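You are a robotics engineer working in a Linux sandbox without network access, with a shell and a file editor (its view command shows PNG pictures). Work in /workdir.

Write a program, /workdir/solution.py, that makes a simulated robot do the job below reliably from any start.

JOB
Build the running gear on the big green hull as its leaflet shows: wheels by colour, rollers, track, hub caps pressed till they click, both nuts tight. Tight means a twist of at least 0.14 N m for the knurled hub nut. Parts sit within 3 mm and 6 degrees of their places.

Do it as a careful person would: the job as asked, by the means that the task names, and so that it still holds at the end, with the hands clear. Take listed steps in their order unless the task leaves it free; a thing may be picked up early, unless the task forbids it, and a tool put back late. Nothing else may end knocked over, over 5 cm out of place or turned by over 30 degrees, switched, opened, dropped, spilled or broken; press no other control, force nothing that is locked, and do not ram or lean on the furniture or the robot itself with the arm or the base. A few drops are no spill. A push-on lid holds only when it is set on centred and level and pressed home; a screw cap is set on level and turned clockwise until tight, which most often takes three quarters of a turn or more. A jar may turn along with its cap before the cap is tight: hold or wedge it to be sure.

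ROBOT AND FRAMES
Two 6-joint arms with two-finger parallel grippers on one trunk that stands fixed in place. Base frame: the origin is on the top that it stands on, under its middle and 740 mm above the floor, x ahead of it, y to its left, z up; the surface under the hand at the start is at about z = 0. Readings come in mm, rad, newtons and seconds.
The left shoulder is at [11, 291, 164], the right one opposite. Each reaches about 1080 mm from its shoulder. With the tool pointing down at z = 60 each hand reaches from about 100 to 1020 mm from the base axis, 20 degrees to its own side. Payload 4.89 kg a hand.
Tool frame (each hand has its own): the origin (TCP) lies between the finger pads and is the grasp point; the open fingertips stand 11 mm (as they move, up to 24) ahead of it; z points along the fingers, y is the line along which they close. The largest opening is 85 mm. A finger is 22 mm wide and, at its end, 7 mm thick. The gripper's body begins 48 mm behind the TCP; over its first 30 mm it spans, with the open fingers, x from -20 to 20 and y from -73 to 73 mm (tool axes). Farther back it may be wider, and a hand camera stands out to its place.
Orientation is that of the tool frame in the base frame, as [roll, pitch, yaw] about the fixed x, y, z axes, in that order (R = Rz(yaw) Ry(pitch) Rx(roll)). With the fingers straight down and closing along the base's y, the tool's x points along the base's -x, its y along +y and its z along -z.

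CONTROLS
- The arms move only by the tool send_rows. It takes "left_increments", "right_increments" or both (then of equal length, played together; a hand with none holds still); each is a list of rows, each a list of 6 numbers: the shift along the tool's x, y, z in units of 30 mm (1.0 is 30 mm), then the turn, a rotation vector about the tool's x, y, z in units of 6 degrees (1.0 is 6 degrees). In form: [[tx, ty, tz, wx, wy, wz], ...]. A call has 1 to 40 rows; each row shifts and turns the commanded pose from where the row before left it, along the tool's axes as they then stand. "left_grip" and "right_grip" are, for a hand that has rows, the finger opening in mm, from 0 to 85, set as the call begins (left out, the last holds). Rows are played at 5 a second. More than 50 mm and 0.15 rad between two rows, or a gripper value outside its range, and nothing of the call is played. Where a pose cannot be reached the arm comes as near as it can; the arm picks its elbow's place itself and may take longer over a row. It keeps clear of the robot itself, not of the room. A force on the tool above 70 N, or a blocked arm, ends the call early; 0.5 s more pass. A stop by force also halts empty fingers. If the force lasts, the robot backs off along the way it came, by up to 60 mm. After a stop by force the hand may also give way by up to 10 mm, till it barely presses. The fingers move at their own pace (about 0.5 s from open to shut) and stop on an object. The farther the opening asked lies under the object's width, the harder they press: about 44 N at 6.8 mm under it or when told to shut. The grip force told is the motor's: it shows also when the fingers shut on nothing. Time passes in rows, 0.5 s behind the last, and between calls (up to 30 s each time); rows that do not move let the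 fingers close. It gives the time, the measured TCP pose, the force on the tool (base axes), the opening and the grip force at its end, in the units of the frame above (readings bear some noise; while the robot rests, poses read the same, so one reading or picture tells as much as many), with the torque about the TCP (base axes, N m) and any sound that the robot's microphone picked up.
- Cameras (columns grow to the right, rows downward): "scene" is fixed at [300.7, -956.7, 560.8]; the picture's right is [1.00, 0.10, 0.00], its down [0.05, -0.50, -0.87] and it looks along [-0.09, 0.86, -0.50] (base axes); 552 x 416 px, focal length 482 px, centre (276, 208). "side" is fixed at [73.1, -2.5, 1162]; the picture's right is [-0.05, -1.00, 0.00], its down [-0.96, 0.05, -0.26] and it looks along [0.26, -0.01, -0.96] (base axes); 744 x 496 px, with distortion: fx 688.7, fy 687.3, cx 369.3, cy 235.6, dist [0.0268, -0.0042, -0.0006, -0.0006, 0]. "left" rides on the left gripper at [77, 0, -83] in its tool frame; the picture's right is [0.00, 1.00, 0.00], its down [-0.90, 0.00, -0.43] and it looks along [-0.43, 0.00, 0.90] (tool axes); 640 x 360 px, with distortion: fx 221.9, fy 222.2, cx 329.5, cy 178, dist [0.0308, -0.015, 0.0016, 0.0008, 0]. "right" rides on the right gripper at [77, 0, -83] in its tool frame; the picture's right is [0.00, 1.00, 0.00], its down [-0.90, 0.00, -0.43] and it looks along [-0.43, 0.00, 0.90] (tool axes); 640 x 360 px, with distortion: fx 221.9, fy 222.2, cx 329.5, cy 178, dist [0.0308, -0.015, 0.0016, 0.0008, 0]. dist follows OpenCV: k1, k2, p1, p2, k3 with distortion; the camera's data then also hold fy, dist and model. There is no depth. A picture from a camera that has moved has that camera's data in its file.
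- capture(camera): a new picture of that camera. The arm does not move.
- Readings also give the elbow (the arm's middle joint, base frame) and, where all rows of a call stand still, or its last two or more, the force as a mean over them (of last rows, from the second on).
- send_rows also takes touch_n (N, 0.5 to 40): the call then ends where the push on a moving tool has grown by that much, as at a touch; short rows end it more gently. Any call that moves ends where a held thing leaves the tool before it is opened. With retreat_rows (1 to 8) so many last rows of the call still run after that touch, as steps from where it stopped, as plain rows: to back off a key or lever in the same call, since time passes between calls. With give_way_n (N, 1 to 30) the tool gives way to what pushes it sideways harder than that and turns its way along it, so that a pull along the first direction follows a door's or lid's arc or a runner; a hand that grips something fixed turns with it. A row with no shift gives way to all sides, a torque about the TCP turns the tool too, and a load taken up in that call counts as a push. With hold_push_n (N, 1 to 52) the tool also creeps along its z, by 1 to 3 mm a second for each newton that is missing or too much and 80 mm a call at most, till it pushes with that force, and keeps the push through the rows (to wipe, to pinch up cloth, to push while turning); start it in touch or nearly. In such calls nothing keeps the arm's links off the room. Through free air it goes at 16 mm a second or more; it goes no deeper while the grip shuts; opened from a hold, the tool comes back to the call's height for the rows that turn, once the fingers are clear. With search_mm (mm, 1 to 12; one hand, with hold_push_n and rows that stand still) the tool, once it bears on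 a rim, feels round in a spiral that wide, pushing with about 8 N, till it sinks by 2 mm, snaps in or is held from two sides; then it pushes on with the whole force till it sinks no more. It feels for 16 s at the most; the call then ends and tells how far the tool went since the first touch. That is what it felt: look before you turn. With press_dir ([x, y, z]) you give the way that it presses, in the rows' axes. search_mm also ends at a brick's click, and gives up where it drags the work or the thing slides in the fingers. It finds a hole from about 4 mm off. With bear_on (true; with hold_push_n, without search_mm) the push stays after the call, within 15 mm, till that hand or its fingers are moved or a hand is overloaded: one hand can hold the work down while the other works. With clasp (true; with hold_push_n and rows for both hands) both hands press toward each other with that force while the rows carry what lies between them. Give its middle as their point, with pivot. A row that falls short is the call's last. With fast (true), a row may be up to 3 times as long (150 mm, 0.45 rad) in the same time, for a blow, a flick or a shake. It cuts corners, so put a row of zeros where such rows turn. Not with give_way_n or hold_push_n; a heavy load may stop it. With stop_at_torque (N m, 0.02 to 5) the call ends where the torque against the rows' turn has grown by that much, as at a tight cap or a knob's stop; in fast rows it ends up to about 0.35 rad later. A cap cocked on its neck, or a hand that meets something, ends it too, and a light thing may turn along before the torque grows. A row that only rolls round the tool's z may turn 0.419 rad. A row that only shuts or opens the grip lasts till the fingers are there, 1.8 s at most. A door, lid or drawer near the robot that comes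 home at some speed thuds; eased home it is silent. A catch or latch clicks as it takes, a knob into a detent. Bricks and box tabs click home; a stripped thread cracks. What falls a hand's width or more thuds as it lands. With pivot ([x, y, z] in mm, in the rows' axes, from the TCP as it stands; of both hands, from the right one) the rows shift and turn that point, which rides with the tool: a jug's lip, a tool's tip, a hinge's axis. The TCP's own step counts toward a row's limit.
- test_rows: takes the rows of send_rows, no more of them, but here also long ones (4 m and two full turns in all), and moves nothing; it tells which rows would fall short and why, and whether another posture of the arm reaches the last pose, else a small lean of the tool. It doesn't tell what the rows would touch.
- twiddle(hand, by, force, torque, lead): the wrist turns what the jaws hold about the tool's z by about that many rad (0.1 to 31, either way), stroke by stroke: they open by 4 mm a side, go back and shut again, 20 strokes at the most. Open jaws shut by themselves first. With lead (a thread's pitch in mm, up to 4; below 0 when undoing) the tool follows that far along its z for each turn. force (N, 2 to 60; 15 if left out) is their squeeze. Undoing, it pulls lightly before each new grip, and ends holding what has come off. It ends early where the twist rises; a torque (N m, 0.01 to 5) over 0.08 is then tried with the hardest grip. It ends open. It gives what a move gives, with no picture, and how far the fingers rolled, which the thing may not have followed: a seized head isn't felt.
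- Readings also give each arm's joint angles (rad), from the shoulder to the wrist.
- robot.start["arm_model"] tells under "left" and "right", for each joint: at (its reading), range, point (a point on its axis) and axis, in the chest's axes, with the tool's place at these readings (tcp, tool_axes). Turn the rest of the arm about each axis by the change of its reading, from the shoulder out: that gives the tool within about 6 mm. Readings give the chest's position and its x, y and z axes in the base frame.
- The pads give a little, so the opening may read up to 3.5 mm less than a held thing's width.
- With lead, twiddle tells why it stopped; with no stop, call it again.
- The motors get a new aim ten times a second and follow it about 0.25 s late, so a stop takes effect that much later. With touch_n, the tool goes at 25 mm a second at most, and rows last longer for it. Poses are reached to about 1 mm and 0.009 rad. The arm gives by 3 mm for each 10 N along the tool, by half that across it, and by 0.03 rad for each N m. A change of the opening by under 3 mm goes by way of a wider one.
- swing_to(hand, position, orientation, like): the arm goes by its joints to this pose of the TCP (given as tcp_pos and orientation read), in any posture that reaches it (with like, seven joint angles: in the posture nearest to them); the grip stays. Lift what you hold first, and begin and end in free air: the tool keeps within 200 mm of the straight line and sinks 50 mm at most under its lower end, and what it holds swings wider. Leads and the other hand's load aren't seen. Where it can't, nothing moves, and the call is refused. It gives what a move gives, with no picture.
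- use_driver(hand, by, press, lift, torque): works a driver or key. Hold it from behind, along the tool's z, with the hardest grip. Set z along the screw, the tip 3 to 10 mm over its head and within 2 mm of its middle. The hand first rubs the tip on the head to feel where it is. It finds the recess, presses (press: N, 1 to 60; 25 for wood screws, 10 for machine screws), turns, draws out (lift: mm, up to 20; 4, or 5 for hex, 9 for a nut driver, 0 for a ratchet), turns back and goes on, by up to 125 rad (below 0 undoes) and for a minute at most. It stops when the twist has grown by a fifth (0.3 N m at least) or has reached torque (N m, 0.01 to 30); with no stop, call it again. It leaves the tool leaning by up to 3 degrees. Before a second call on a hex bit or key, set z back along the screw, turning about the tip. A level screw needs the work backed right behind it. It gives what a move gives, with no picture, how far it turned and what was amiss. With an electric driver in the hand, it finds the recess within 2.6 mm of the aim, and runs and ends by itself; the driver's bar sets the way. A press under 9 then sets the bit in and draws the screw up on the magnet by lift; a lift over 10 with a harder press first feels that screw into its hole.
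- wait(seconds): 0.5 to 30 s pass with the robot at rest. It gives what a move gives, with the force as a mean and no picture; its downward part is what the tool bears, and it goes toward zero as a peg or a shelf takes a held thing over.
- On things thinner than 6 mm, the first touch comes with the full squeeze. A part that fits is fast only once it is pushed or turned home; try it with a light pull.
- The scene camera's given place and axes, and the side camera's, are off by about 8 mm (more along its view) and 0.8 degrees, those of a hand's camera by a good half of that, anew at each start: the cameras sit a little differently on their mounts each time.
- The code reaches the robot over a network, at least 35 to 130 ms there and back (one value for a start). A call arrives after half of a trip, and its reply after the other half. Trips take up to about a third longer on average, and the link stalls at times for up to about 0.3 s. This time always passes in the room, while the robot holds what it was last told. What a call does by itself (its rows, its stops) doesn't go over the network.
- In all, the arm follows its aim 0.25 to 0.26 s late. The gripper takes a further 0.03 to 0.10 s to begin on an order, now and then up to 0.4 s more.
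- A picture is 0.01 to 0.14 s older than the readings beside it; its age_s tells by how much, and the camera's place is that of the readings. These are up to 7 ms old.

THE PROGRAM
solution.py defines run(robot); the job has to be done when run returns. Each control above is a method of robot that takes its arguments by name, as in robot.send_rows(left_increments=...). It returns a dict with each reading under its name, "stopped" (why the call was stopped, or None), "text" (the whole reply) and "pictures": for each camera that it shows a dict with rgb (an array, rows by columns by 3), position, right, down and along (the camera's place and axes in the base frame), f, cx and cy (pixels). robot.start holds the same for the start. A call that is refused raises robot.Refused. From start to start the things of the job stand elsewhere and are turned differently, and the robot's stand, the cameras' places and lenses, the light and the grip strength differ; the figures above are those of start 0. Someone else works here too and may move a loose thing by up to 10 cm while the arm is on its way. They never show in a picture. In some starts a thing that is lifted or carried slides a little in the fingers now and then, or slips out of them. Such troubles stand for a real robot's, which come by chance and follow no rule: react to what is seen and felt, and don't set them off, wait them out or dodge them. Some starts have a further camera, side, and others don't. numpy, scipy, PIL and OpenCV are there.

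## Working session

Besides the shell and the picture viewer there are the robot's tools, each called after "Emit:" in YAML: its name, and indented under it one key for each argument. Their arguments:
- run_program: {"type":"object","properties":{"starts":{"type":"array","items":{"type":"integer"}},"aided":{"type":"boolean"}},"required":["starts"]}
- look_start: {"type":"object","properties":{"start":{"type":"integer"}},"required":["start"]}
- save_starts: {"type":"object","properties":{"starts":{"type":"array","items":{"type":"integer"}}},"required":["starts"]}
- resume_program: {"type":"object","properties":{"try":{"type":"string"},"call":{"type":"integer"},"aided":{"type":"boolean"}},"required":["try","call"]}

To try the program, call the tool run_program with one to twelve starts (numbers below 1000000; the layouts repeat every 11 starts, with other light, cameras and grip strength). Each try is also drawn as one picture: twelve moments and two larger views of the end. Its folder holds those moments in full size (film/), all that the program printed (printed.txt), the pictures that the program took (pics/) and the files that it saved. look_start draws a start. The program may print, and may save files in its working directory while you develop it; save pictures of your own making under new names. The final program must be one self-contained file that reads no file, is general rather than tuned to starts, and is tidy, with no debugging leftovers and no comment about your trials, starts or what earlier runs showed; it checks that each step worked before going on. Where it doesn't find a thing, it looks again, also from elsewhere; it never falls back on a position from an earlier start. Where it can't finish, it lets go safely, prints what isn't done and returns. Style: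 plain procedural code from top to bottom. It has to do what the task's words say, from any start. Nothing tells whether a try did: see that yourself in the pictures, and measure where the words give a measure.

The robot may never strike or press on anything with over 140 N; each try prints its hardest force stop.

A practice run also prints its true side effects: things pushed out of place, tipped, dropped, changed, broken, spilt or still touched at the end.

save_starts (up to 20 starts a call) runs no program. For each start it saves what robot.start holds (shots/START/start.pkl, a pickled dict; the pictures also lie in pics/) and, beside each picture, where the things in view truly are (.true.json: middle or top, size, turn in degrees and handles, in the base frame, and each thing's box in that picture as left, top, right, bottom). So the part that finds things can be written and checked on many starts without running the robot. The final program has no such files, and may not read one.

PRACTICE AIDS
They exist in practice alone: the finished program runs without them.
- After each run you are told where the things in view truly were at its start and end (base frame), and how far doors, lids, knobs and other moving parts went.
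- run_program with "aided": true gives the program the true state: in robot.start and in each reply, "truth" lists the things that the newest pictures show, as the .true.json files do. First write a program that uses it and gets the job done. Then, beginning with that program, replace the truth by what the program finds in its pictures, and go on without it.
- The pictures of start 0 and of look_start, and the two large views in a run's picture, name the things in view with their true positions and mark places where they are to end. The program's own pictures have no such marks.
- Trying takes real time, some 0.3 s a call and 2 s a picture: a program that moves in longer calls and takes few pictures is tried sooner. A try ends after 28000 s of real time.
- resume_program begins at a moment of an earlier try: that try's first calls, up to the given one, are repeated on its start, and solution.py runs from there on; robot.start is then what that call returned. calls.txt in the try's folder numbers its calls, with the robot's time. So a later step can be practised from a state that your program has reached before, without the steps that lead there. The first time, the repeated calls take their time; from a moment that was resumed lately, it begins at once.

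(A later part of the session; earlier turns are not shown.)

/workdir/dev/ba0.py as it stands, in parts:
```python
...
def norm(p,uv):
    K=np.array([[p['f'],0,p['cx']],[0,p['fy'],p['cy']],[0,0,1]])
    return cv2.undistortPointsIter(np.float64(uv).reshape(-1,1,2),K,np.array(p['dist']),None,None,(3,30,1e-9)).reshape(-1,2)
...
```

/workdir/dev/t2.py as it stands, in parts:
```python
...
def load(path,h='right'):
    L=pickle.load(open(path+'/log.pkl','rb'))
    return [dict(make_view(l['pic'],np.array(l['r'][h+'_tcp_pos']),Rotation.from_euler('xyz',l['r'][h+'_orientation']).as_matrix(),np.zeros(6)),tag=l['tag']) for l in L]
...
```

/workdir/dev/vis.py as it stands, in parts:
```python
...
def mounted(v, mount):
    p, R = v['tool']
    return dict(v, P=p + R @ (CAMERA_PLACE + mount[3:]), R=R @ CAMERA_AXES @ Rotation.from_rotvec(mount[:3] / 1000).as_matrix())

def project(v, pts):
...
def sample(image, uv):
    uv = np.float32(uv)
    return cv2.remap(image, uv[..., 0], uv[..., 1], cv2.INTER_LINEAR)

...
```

View /workdir/v/a.png

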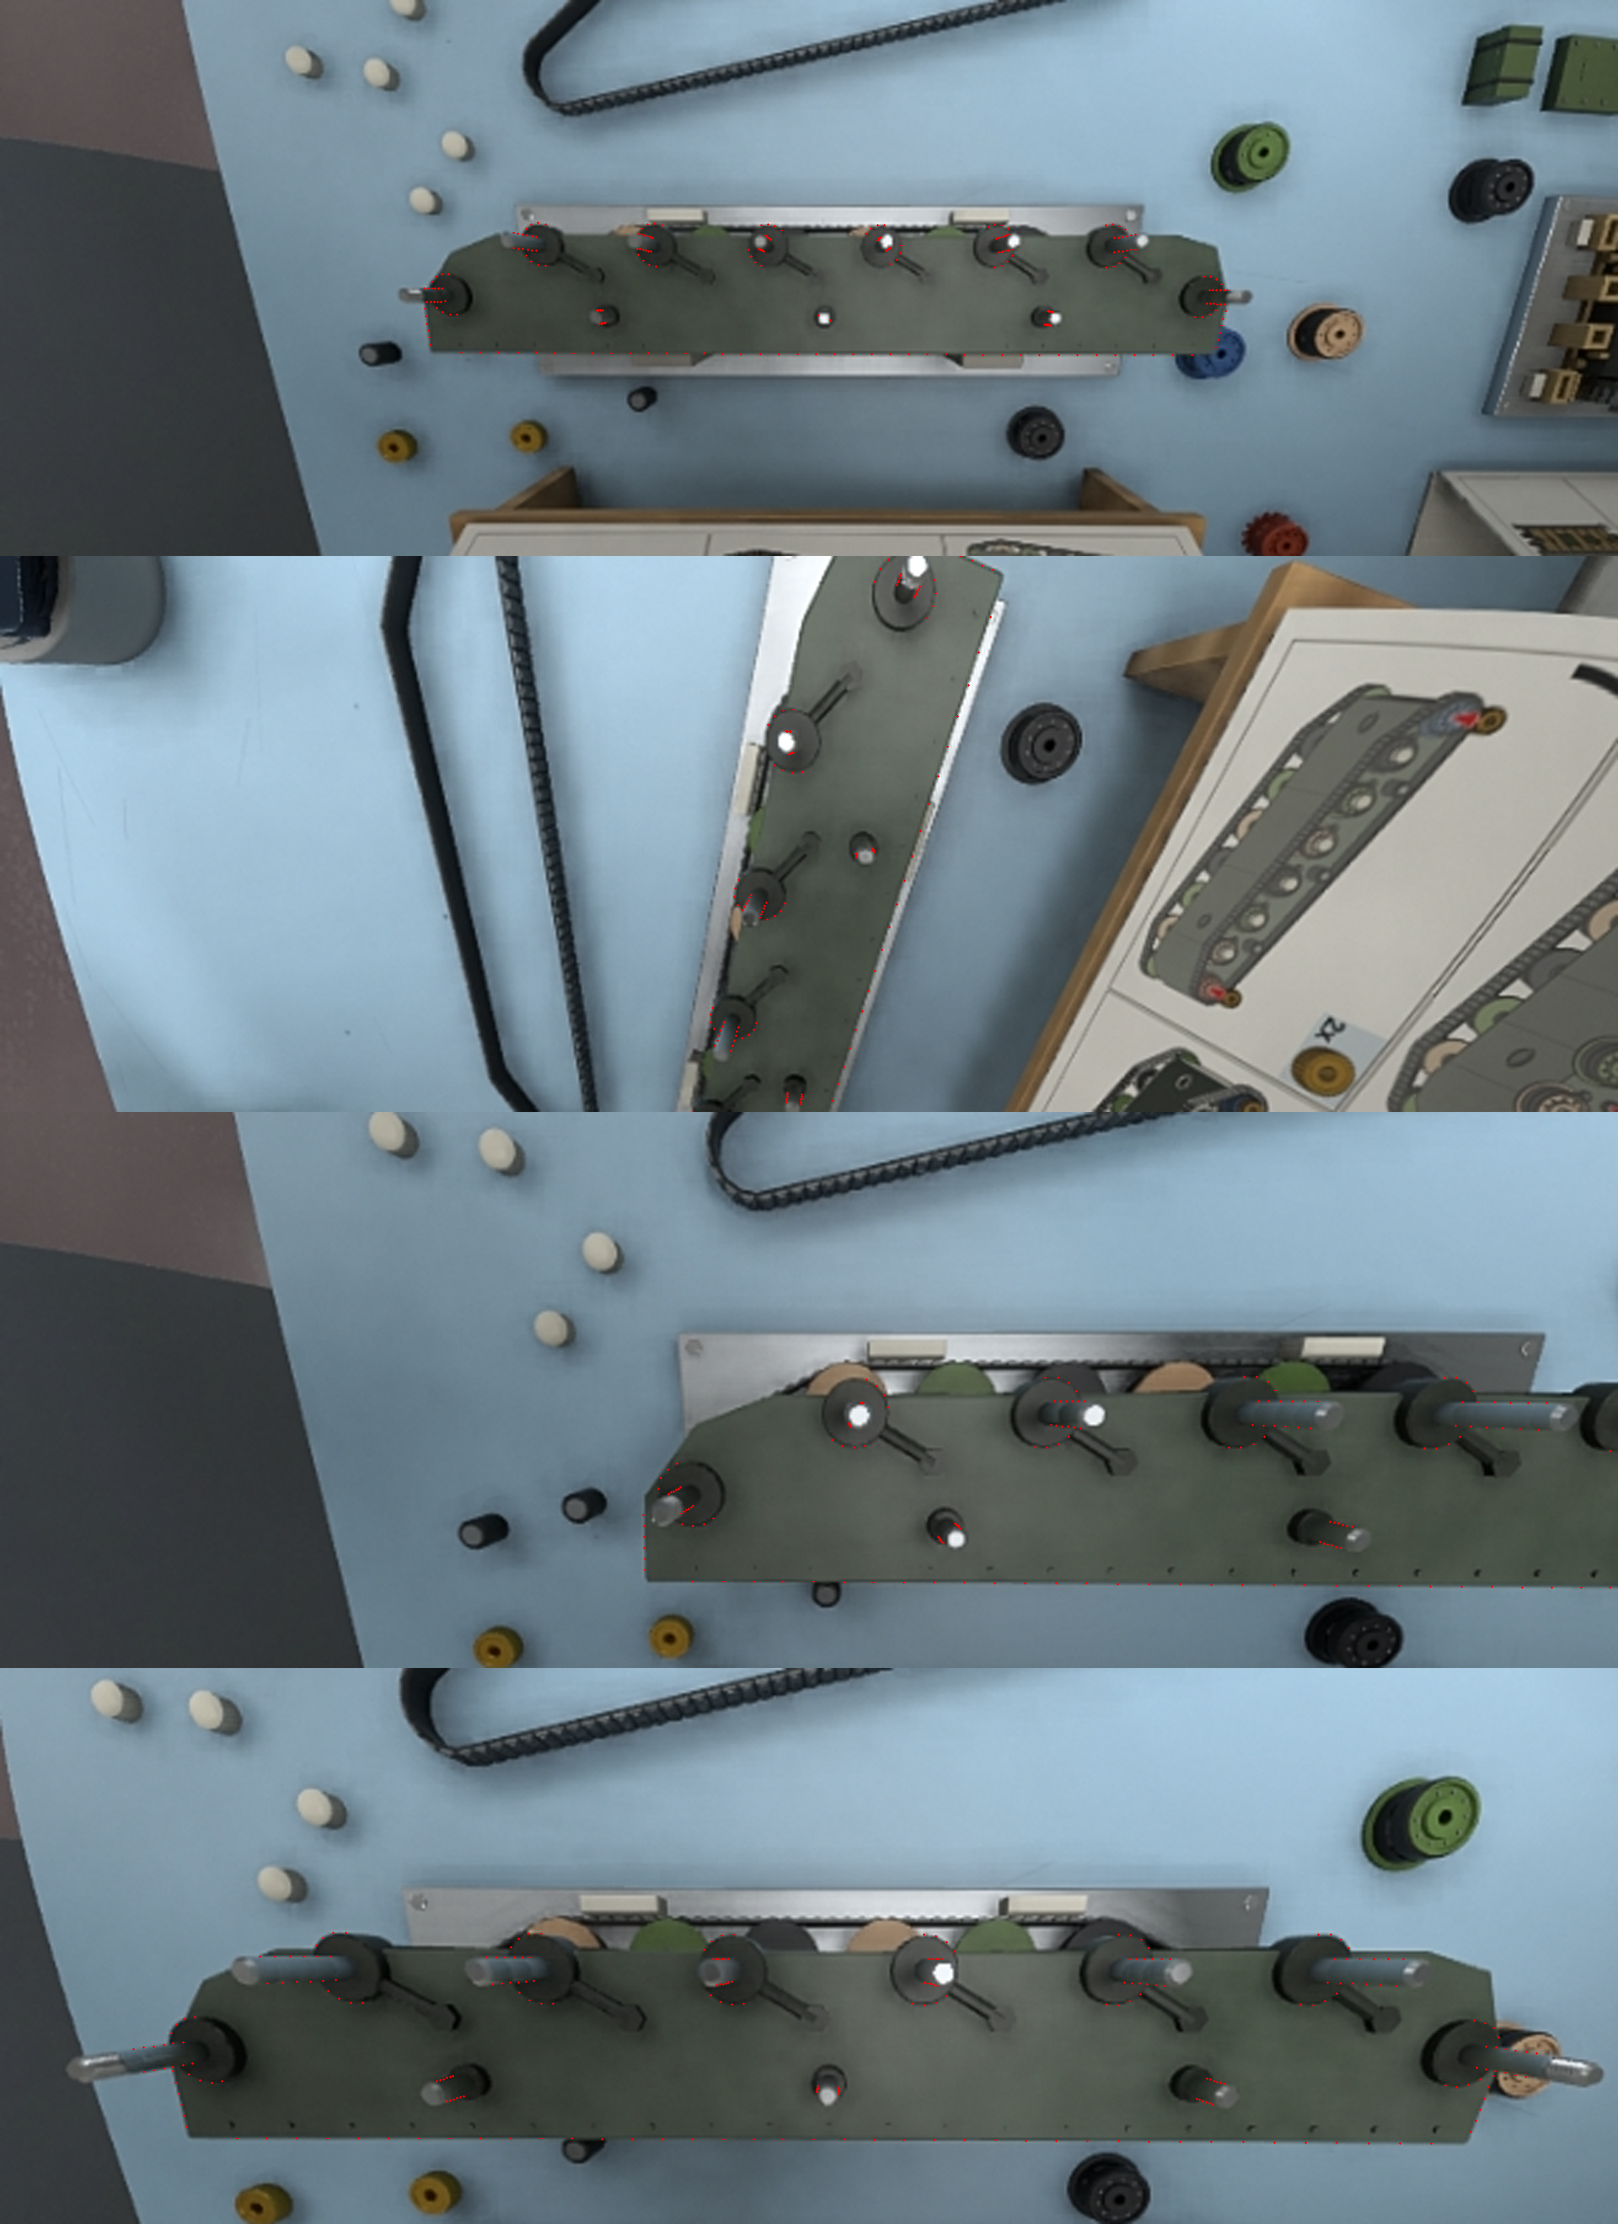

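```bash
cd /workdir && ls -la . dev runs | head -80 && cat dev/base.py && cat dev/vis.py
```

```text
.:
total 48
drwxr-xr-x  8 agent agent 4096 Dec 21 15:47 .
drwxr-xr-x 22 root  root  4096 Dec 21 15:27 ..
drwxr-xr-x  2 agent agent 4096 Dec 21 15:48 dev
-rw-r--r--  1 agent agent  689 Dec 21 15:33 mont.py
drwxr-xr-x  2 agent agent 4096 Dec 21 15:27 pics
drwxr-xr-x 16 agent agent 4096 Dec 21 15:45 runs
drwxr-xr-x 13 agent agent 4096 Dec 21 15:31 shots
-rw-r--r--  1 agent agent 5112 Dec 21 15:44 solution.py
drwxr-xr-x  3 agent agent 4096 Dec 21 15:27 start0
drwxr-xr-x  3 agent agent 4096 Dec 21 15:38 v

dev:
total 56
drwxr-xr-x 2 agent agent 4096 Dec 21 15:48 .
drwxr-xr-x 8 agent agent 4096 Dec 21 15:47 ..
-rw-r--r-- 1 agent agent 3159 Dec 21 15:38 ba0.py
-rw-r--r-- 1 agent agent 1728 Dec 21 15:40 ba1.py
-rw-r--r-- 1 agent agent 1829 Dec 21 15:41 ba2.py
-rw-r--r-- 1 agent agent 2237 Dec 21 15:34 base.py
-rw-r--r-- 1 agent agent 1584 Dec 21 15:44 find0.py
-rw-r--r-- 1 agent agent 2224 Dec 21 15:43 geo.py
-rw-r--r-- 1 agent agent 2822 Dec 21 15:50 mounts.pkl
-rw-r--r-- 1 agent agent  395 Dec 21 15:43 t1.py
-rw-r--r-- 1 agent agent  655 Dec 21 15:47 t2.py
-rw-r--r-- 1 agent agent 2099 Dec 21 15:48 t3.py
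-rw-r--r-- 1 agent agent 6430 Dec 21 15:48 vis.py

runs:
total 64
drwxr-xr-x 16 agent agent 4096 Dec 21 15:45 .
drwxr-xr-x  8 agent agent 4096 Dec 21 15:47 ..
drwxr-xr-x  3 agent agent 4096 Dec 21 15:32 002_start1
drwxr-xr-x  4 agent agent 4096 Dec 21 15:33 003_start0
drwxr-xr-x  4 agent agent 4096 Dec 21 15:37 004_start0
drwxr-xr-x  4 agent agent 4096 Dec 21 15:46 005_start0
drwxr-xr-x  4 agent agent 4096 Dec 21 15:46 005_start1
drwxr-xr-x  4 agent agent 4096 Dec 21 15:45 005_start10
drwxr-xr-x  4 agent agent 4096 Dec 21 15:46 005_start2
drwxr-xr-x  4 agent agent 4096 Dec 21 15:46 005_start3
drwxr-xr-x  4 agent agent 4096 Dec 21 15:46 005_start4
drwxr-xr-x  4 agent agent 4096 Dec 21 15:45 005_start5
drwxr-xr-x  4 agent agent 4096 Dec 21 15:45 005_start6
drwxr-xr-x  4 agent agent 4096 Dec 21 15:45 005_start7
drwxr-xr-x  4 agent agent 4096 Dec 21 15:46 005_start8
drwxr-xr-x  4 agent agent 4096 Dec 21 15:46 005_start9
import numpy as np, cv2, pickle
from scipy.spatial.transform import Rotation as Rot

def pose(r, h):
    return np.array(r[h+'_tcp_pos'], float), Rot.from_euler('xyz', r[h+'_orientation']).as_matrix()

def down(yaw=0., pitch=0., roll=0.):
    return Rot.from_euler('xyz', [roll, pitch, yaw], degrees=True).as_matrix() @ np.diag([-1., 1, -1])

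def rows_to(p0, R0, p1, R1, step=40, ang=0.12):
    rv = Rot.from_matrix(R0.T @ R1).as_rotvec()
    n = int(max(1, np.ceil(np.linalg.norm(p1-p0)/step), np.ceil(np.linalg.norm(rv)/ang)))
    rows = []; R = R0
    for i in range(n):
        rows.append([*(R.T @ (p1-p0)/n/30), *(np.degrees(rv)/n/6)])
        R = R @ Rot.from_rotvec(rv/n).as_matrix()
    return [[float(v) for v in r] for r in rows]

class Arm:
    def __init__(s, robot, h='right'):
        s.robot = robot; s.h = h; s.r = robot.start; s.p, s.R = pose(s.r, h); s.log = []
    def err(s):
        p, R = pose(s.r, s.h)
        return np.round(p - s.p, 1), np.round(Rot.from_matrix(R @ s.R.T).as_rotvec()*1000, 1)
    def go(s, p, R=None, grip=None, still=0, step=40, quiet=False, **k):
        p = np.array(p, float); R = s.R if R is None else R
        rows = rows_to(s.p, s.R, p, R, step) + [[0.]*6]*still
        k[s.h+'_increments'] = rows
        if grip is not None: k[s.h+'_grip'] = grip
        s.r = s.robot.send_rows(**k)
        s.p, s.R = p, R
        if not quiet: s.show('go')
        return s.r
    def show(s, w=''):
        r = s.r; h = s.h
        print(w, r['time'], np.round(s.p, 1), 'err', *s.err(), 'F', r[h+'_ft_force'], 'M', r[h+'_moment'], 'gap', r[h+'_finger_gap'], r[h+'_grasp_force'], r['stopped'], {k: v for k, v in r.items() if not k.startswith(('left', 'right', 'chest', 'truth', 'pict', 'text', 'time', 'stopped', 'arm_m'))})
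    def sync(s):
        s.p, s.R = pose(s.r, s.h)
    def wait(s, t=0.5):
        s.r = s.robot.wait(seconds=t); s.show('wait')
    def shot(s, tag='', cam=None):
        c = s.robot.capture(camera=cam or s.h)
        s.log.append(dict(tag=tag, pic=c['pictures'][cam or s.h], r={k: v for k, v in s.r.items() if k not in ('pictures', 'truth')}, c={k: v for k, v in c.items() if k not in ('pictures',)}))
    def save(s):
        pickle.dump(s.log, open('log.pkl', 'wb'))
import numpy as np, cv2
from scipy.optimize import least_squares
from scipy.spatial.transform import Rotation

CAMERA_PLACE = np.array([77., 0, -83])
CAMERA_AXES = Rotation.from_matrix(np.array([[0, -.9028, -.43], [1, 0, 0], [0, -.43, .9028]])).as_matrix()
FINGER_ZONE = np.array([[0, 360], [0, 320], [90, 280], [170, 255], [195, 205], [270, 205], [270, 280], [250, 310], [390, 310], [385, 205], [460, 205], [490, 260], [580, 280], [640, 330], [640, 360]])

def turn(axis, degrees):
    return Rotation.from_euler(axis, degrees, degrees=True).as_matrix()

def make_view(pic, p, R, mount):
    K = np.array([[pic['f'], 0, pic['cx'] - .5], [0, pic.get('fy', pic['f']), pic['cy'] - .5], [0, 0, 1]])
    v = dict(rgb=pic['rgb'], K=K, dist=np.array(pic.get('dist', np.zeros(5)), float), tool=(p, R))
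    return mounted(v, mount)

def mounted(v, mount):
    p, R = v['tool']
    return dict(v, P=p + R @ (CAMERA_PLACE + mount[3:]), R=R @ CAMERA_AXES @ Rotation.from_rotvec(mount[:3] / 1000).as_matrix())

def project(v, pts):
    q = (np.asarray(pts, float) - v['P']) @ v['R']
    z = np.maximum(q[..., 2], 1e-6)
    x, y = q[..., 0] / z, q[..., 1] / z
    r = np.minimum(x * x + y * y, 3.5)
    k1, k2, p1, p2 = v['dist'][:4]
    s = 1 + k1 * r + k2 * r * r
    out = np.stack([x * s + 2 * p1 * x * y + p2 * (r + 2 * x * x), y * s + p1 * (r + 2 * y * y) + 2 * p2 * x * y], -1)
    out[x * x + y * y > 3.5] = -9
    return out * np.diag(v['K'])[:2] + v['K'][:2, 2]

def sight(v, uv):
    n = cv2.undistortPointsIter(np.float64(uv).reshape(-1, 1, 2), v['K'], v['dist'], None, None, (3, 30, 1e-8)).reshape(-1, 2)
    return np.c_[n, np.ones(len(n))]

def on_plane(v, uv, z):
    d = sight(v, uv) @ v['R'].T
    return v['P'] + d * ((z - v['P'][2]) / d[:, 2])[:, None]

def sample(image, uv):
    uv = np.float32(uv)
    return cv2.remap(image, uv[..., 0], uv[..., 1], cv2.INTER_LINEAR)

def calibrate(views):
    mask = np.full(views[0]['rgb'].shape[:2], 255, np.uint8)
    cv2.fillPoly(mask, [FINGER_ZONE], 0)
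    sift = cv2.SIFT_create(1500, contrastThreshold=.012, enable_precise_upscale=True)
    feats = []
    for v in views:
        keys, desc = sift.detectAndCompute(cv2.cvtColor(v['rgb'], cv2.COLOR_RGB2GRAY), mask)
        feats.append((sight(v, [k.pt for k in keys]), np.sqrt(desc / desc.sum(1, keepdims=True))))
    pairs = []
    for a in range(len(views)):
        for b in range(a):
            if np.linalg.norm(views[a]['P'] - views[b]['P']) < 60:
                continue
            like = feats[a][1] @ feats[b][1].T
            j = like.argmax(1)
            second, first = (1.000001 - np.partition(like, -2, axis=1)[:, -2:]).T
            for i in np.nonzero((like.argmax(0)[j] == np.arange(len(j))) & (first < .64 * second))[0]:
                pairs.append([a, b, *feats[a][0][i], *feats[b][0][j[i]]])
    pairs = np.array(pairs)

    def epipolar(mount, pairs):
        placed = [mounted(v, mount) for v in views]
        P, R = np.array([v['P'] for v in placed]), np.array([v['R'] for v in placed])
        a, b = pairs[:, :2].T.astype(int)
        u, w = np.einsum('nij,nj->ni', R[a], pairs[:, 2:5]), np.einsum('nij,nj->ni', R[b], pairs[:, 5:8])
        base = P[b] - P[a]
        ga, gb = np.einsum('nji,nj->ni', R[a], np.cross(w, base)), np.einsum('nji,nj->ni', R[b], np.cross(base, u))
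        return views[0]['K'][0, 0] * (base * np.cross(u, w)).sum(1) / np.sqrt((ga[:, :2] ** 2 + gb[:, :2] ** 2).sum(1))

    mount = np.zeros(6)
    for scale in (4, 1.5, .6, .3):
        pairs = pairs[abs(epipolar(mount, pairs)) < 5 * scale]
        s = least_squares(epipolar, mount, args=(pairs,), loss='cauchy', f_scale=scale)
        mount = s.x
    return mount, int((abs(s.fun) < .5).sum()), np.sqrt(np.diag(np.linalg.inv(s.jac.T @ s.jac))) * .3

def edge_points(v, pts, along, reach, sign):
    """Look across each model edge for the picture's edge; sign +1: brighter to the right of 'along'... 0: either."""
    uv = project(v, pts)
    t = project(v, pts + .1 * along) - uv
    t /= np.linalg.norm(t, axis=1, keepdims=True) + 1e-12
    n = np.c_[-t[:, 1], t[:, 0]]
    steps = np.arange(-reach - 1, reach + 1.01, .25)
    if 'soft' not in v:
        v['soft'] = cv2.GaussianBlur(np.sqrt(v['rgb'].astype(np.float32)), (0, 0), .6)
    grid = uv[:, None] + steps[None, :, None] * n[:, None]
    prof = sum(sample(v['soft'], grid + k * t[:, None]) for k in (-1, 0, 1)) / 3
    slope = prof[:, 4:] - prof[:, :-4]
    g = np.linalg.norm(slope, axis=2)
    g *= (slope.sum(2) * np.reshape(sign, (-1, 1)) >= 0)
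    s = steps[2:-2]
    peak = (g[:, 1:-1] >= g[:, :-2]) & (g[:, 1:-1] >= g[:, 2:])
    k = (g[:, 1:-1] * peak / (1 + (s[1:-1] / reach) ** 2)).argmax(1) + 1
    rows = np.arange(len(k))
    near = np.clip(k[:, None] + np.arange(-4, 5), 0, len(s) - 1)
    top = g[rows, k]
    w = np.maximum(g[rows[:, None], near] - .6 * top[:, None], 1e-9)
    shift = (w * s[near]).sum(1) / w.sum(1)
    h, wd = v['rgb'].shape[:2]
    ok = peak[rows, k - 1] & (uv.min(1) > reach + 2) & (uv[:, 0] < wd - reach - 3) & (uv[:, 1] < h - reach - 3)
    return uv + shift[:, None] * n, n, np.where(ok, top, 0)

def fit_edges(views, outline, x, reaches, extra=None):
    """outline(x, view) -> points, tangents, signs, in use.  Returns x, the share of edges met."""
    x = np.array(x, float)
    for reach in reaches:
        seen = []
        for v in views:
            w, pts, along, sign, use = outline(x, v)
            uv, n, strength = edge_points(w, pts, along, reach, sign)
            seen.append((uv, n, np.minimum(strength / .8, 1) * use, use))
        def residual(x):
            out = []
            for v, (uv, n, weight, _) in zip(views, seen):
                w, pts = outline(x, v)[:2]
                e = ((project(w, pts) - uv) * n).sum(1) / (.15 * reach + .1)
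                out.append(np.sqrt(weight) * e / (1 + e * e) ** .35)
            return np.concatenate(out + ([extra(x)] if extra else []))
        s = least_squares(residual, x, x_scale='jac', diff_step=None, max_nfev=12)
        x = s.x
    return x, s, seen

def ring(centre, radius, angles, axes=np.eye(3)):
    c, s = np.cos(angles)[:, None], np.sin(angles)[:, None]
    return centre + radius * (c * axes[:, 0] + s * axes[:, 1]), c * axes[:, 1] - s * axes[:, 0]

def line(a, b, n):
    a, b = np.array(a, float), np.array(b, float)
    return a + (b - a) * ((np.arange(n) + .5) / n)[:, None], np.tile((b - a) / np.linalg.norm(b - a), (n, 1))
```

```bash
cd /workdir && cat dev/find0.py dev/t2.py dev/t3.py dev/geo.py; cat mont.py
```

```text
def camR(p):
    R=np.c_[p['right'],p['down'],p['along']]; u,s,vt=np.linalg.svd(R); return u@vt
def proj(c,X):
    X=np.asarray(X,float);q=(X-c['P'])@c['R'];x=q[...,0]/q[...,2];y=q[...,1]/q[...,2];r=x*x+y*y;k1,k2,p1,p2,_=c['d']
    s=1+k1*r+k2*r*r
    return np.stack([c['K'][0,0]*(x*s+2*p1*x*y+p2*(r+2*x*x))+c['K'][0,2],c['K'][1,1]*(y*s+p1*(r+2*y*y)+2*p2*x*y)+c['K'][1,2]],-1)
HULL=np.array([[48,185],[24,187],[0,177],[-5,158],[-5,-150],[3,-172],[23,-187],[48,-188.5]],float)
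def view(p):
    return dict(R=camR(p),P=np.array(p['position']),K=np.array([[p['f'],0,p['cx']-.5],[0,p['fy'],p['cy']-.5],[0,0,1]]),d=np.array(p['dist']),im=p['rgb'])
def find(c):
    res=3.;xs=np.arange(200,650,res);ys=np.arange(-950,500,res)
    X,Y=np.meshgrid(xs,ys,indexing='ij');P=np.dstack([X,Y,X*0+148])
    uv=proj(c,P).astype(np.float32);q=(P-c['P'])@c['R']
    l=np.log(cv2.GaussianBlur(c['im'],(0,0),.8).astype(np.float32)+8)
    g=l[...,1]-(l[...,0]+l[...,2])/2;g-=np.median(g)
    m=np.clip(g/0.08,0,1)
    o=(cv2.remap(m,uv[...,0],uv[...,1],1)*(np.hypot(q[...,0],q[...,1])<2*q[...,2])).astype(np.float32)
    best=(-9,)
    for a in np.arange(-20,21,1.):
        R=Rot.from_euler('z',a,degrees=True).as_matrix()[:2,:2]
        T=np.zeros((81,161),np.uint8);cv2.fillPoly(T,[np.int32(np.round(((HULL@R.T)/res+[40,80])[:,::-1]*16))],1,shift=4)
        ring=cv2.dilate(T,np.ones((11,11)))-T
        S=cv2.filter2D(o,-1,(T/T.sum()-ring/ring.sum()).astype(np.float32),borderType=0)
        i,j=np.unravel_index(S.argmax(),S.shape);best=max(best,(S.max(),xs[i],ys[j],a))
    return np.round(best,2)
import sys,pickle,time; sys.path.insert(0,'dev')
from vis import *
np.set_printoptions(precision=2,suppress=True,linewidth=150)
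def load(path,h='right'):
    L=pickle.load(open(path+'/log.pkl','rb'))
    return [dict(make_view(l['pic'],np.array(l['r'][h+'_tcp_pos']),Rotation.from_euler('xyz',l['r'][h+'_orientation']).as_matrix(),np.zeros(6)),tag=l['tag']) for l in L]
if __name__=='__main__':
  out={}
  for i in range(11):
    V=load('runs/005_start%d'%i)
    t=time.time();m,n,sd=calibrate(V[1:9]);t=time.time()-t
    m2,n2,sd2=calibrate(V)
    print(i,m,n,sd,'| all-8',m2-m,n2,round(t,1))
    out[i]=m2
  pickle.dump(out,open('dev/mounts.pkl','wb'))
import sys,pickle,time; sys.path.insert(0,'dev')
from t2 import *
from multiprocessing import Pool
Y={0:-115,1:-518,2:-65,3:-215,4:-212,5:-113,6:-110,7:-113,8:-518,9:-515,10:-110}
names='x y yaw ztop far pitch endx endy rollx rolly rpin rcol zcol ly ry'.split()
def outline(x,v):
    hx,hy,yaw,ztop,far,pitch,endx,endy,rollx,rolly,rpin,rcol,zcol,ly,ry=x
    R=turn('z',yaw);o=np.array([hx,hy,0]);cam=(v['P']-o)@R
    parts=[line([far,-180,ztop],[far,180,ztop],40),line([far-2,ly+.2,ztop],[27,ly+1.8,ztop],6),line([27,-ry+1.2,ztop],[far-2,-ry,ztop],6)]
    pins=[(0,pitch*k,176,1) for k in np.arange(-2.5,3)]+[(endx,endy*k,168,1) for k in (-1,1)]+[(rollx,rolly*k,162,0) for k in (-1,0,1)]
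    for px,py,top,col in pins:
        d=np.array([px,py,0])-cam;a=np.arctan2(d[1],d[0]);n=np.array([-np.sin(a),np.cos(a),0])*rpin
        parts+=[line(n*k+[px,py,154],n*k+[px,py,top],6) for k in (-1,1)]
        if col: parts.append(ring([px,py,zcol],rcol,a+np.radians([-100,-80,-60,-40,40,60,80,100])))
    pts=np.vstack([p[0] for p in parts])@R.T+o;al=np.vstack([p[1] for p in parts])@R.T
    uv=project(v,pts);use=np.array([cv2.pointPolygonTest(FINGER_ZONE,tuple(map(float,u)),False)<0 for u in uv]) if 'use' not in v else v['use']
    v['use']=use
    return v,pts,al,0,use
def job(i):
    V=load('runs/005_start%d'%i);m,n,sd=calibrate(V)
    W=[mounted(v,m) for v in V[1:12]]
    x0=np.array([383,Y[i],0,148,48,51,22,174,30.5,102,3,9,150,185,188.5])
    x=fit_edges(W,lambda x,v:outline(np.r_[x,x0[3:]],v),x0[:3],(6,3))[0]
    x,s,seen=fit_edges(W,outline,np.r_[x,x0[3:]],(2,1.5,1.5))
    if i==0:
        im=[]
        for k in (0,1,8,9):
            a=cv2.resize(W[k]['rgb'][:220,:,::-1],None,fx=3,fy=3,interpolation=2)
            for u in project(W[k],outline(x,W[k])[1]): cv2.circle(a,tuple(np.int32((u+.5)*3-.5+.5)),1,(0,0,255),-1)
            im.append(a)
        cv2.imwrite('v/a.png',np.vstack(im))
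    return x,m
if __name__=='__main__':
    print(names);r=Pool(2).map(job,range(11));X=np.array([a[0] for a in r]);print(X);print(X.mean(0),X.std(0))
    pickle.dump(r,open('dev/mounts.pkl','wb'))
import pickle,cv2,numpy as np
from scipy.spatial.transform import Rotation as Rot
np.set_printoptions(precision=2,suppress=True,linewidth=150)
L=pickle.load(open('runs/004_start0/log.pkl','rb'))
def camR(p):
    R=np.c_[p['right'],p['down'],p['along']]; u,s,vt=np.linalg.svd(R); return u@vt
def cam(i):
    p=L[i]['pic'];R=camR(p);x=np.array([-5.05,-1.66,-1.17,2.22,-2.18,3.03])
    return dict(R=R@Rot.from_rotvec(x[:3]*1e-3).as_matrix(),P=p['position']+R@x[3:]-[-.03,.91,-.1],K=np.array([[p['f'],0,p['cx']-.5],[0,p['fy'],p['cy']-.5],[0,0,1]]),d=np.array(p['dist']),im=p['rgb'])
def proj(c,X):
    X=np.asarray(X,float);q=(X-c['P'])@c['R'];x=q[...,0]/q[...,2];y=q[...,1]/q[...,2];r=x*x+y*y;k1,k2,p1,p2,_=c['d']
    s=1+k1*r+k2*r*r
    return np.stack([c['K'][0,0]*(x*s+2*p1*x*y+p2*(r+2*x*x))+c['K'][0,2],c['K'][1,1]*(y*s+p1*(r+2*y*y)+2*p2*x*y)+c['K'][1,2]],-1)
def ray(c,uv):
    n=cv2.undistortPointsIter(np.float64(uv).reshape(-1,1,2),c['K'],c['d'],None,None,(3,30,1e-9)).reshape(2)
    d=c['R']@np.r_[n,1];return d/np.linalg.norm(d)
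def onz(c,uv,z):
    d=ray(c,uv);return c['P']+d*(z-c['P'][2])/d[2]
def tri(obs):
    A=0;b=0
    for i,uv in obs:
        c=cam(i);d=ray(c,uv);M=np.eye(3)-np.outer(d,d);A=A+M;b=b+M@c['P']
    X=np.linalg.solve(A,b);return X,[np.linalg.norm(proj(cam(i),X)-uv).round(1) for i,uv in obs]
def plane(c,o,u,v,nu,nv,res,gain=1.6):
    U,V=np.meshgrid(np.arange(int(nu/res))*res,np.arange(int(nv/res))*res)
    uv=proj(c,np.array(o,float)+U[...,None]*np.array(u,float)+V[...,None]*np.array(v,float)).astype(np.float32)
    return np.clip(cv2.remap(c['im'],uv[...,0],uv[...,1],cv2.INTER_CUBIC)[:,:,::-1]*gain,0,255).astype(np.uint8)
def grid(im,res,u0,su,v0,sv,step=10):
    im=im.copy()
    for k in range(0,int(im.shape[1]*res),step):
        x=int(k/res);im[::4,x]=(0,255,255);cv2.putText(im,'%d'%(u0+su*k),(x+1,10),0,.33,(0,255,255))
    for k in range(0,int(im.shape[0]*res),step):
        y=int(k/res);im[y,::4]=(0,255,255);cv2.putText(im,'%d'%(v0+sv*k),(1,y-1),0,.33,(0,255,255))
    return im
def view(p):
    return dict(R=camR(p),P=np.array(p['position']),K=np.array([[p['f'],0,p['cx']-.5],[0,p.get('fy',p['f']),p['cy']-.5],[0,0,1]]),d=np.array(p.get('dist',np.zeros(5))),im=p['rgb'])
import cv2,sys,numpy as np
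# usage: mont.py out cols scale rot files...
out,cols,sc,rot=sys.argv[1],int(sys.argv[2]),float(sys.argv[3]),int(sys.argv[4])
ims=[]
for f in sys.argv[5:]:
    im=cv2.imread(f)
    if rot: im=im[::-1,::-1].copy()
    im=cv2.resize(im,None,fx=sc,fy=sc,interpolation=cv2.INTER_CUBIC if sc>1 else cv2.INTER_AREA)
    cv2.putText(im,f.split('/')[-1][:-4],(4,14),0,0.5,(0,255,255),1)
    ims.append(im)
h=max(i.shape[0] for i in ims);w=max(i.shape[1] for i in ims)
ims=[cv2.copyMakeBorder(i,0,h-i.shape[0],0,w-i.shape[1],0) for i in ims]
while len(ims)%cols: ims.append(ims[0]*0)
cv2.imwrite(out,np.vstack([np.hstack(ims[i:i+cols]) for i in range(0,len(ims),cols)]))
```

View /workdir/start0/pics/000_side.png

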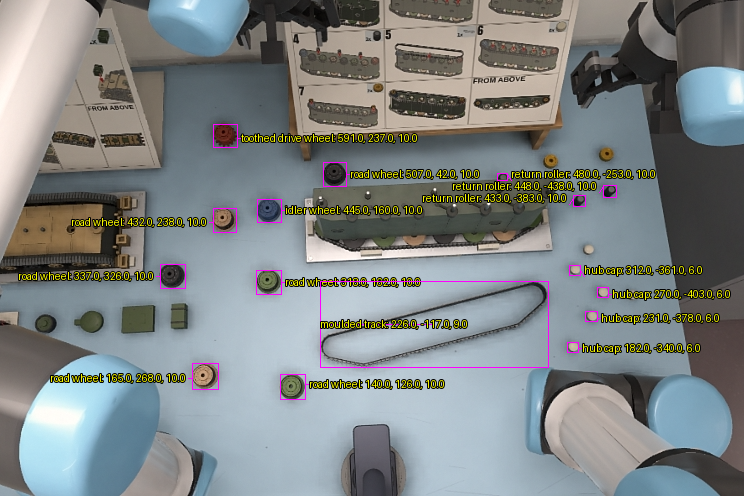

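View /workdir/start0/pics/000_scene.png

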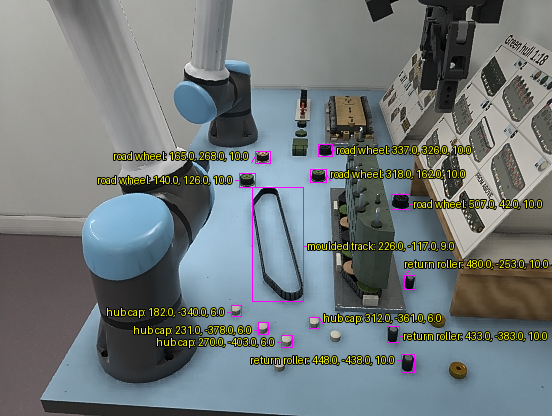

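```bash
cd /workdir && cat > dev/t4.py <<'E'
import sys; sys.path.insert(0,'dev')
from t2 import *
M=pickle.load(open('dev/mounts.pkl','rb'))
ims=[]
for i in range(11):
    V=[mounted(v,M[i][1]) for v in load('runs/005_start%d'%i)]
    hy=M[i][0][1]
    v=V[18]
    # plane of leaflet
    a=np.array([560,0,100.]);b=np.array([760,0,380.]);L=np.linalg.norm(b-a);d=(b-a)/L
    res=.7
    U,W=np.meshgrid(np.arange(0,480,res),np.arange(0,380,res))
    P=b+d*10+np.array([0,hy+240,0])+U[...,None]*np.array([0,-1,0])-W[...,None]*d
    im=sample(v['rgb'],project(v,P))[:,:,::-1]
    im=np.clip(im*(200/np.percentile(im,80)),0,255).astype(np.uint8)
    cv2.putText(im,str(i),(5,25),0,1,(0,0,255),2)
    ims.append(im)
ims.append(ims[0]*0)
cv2.imwrite('v/a.png',np.vstack([np.hstack(ims[i:i+3]) for i in (0,3)]))
cv2.imwrite('v/b.png',np.vstack([np.hstack(ims[i:i+3]) for i in (6,9)]))
E
python3 dev/t4.py
```

```text
(no output)
```

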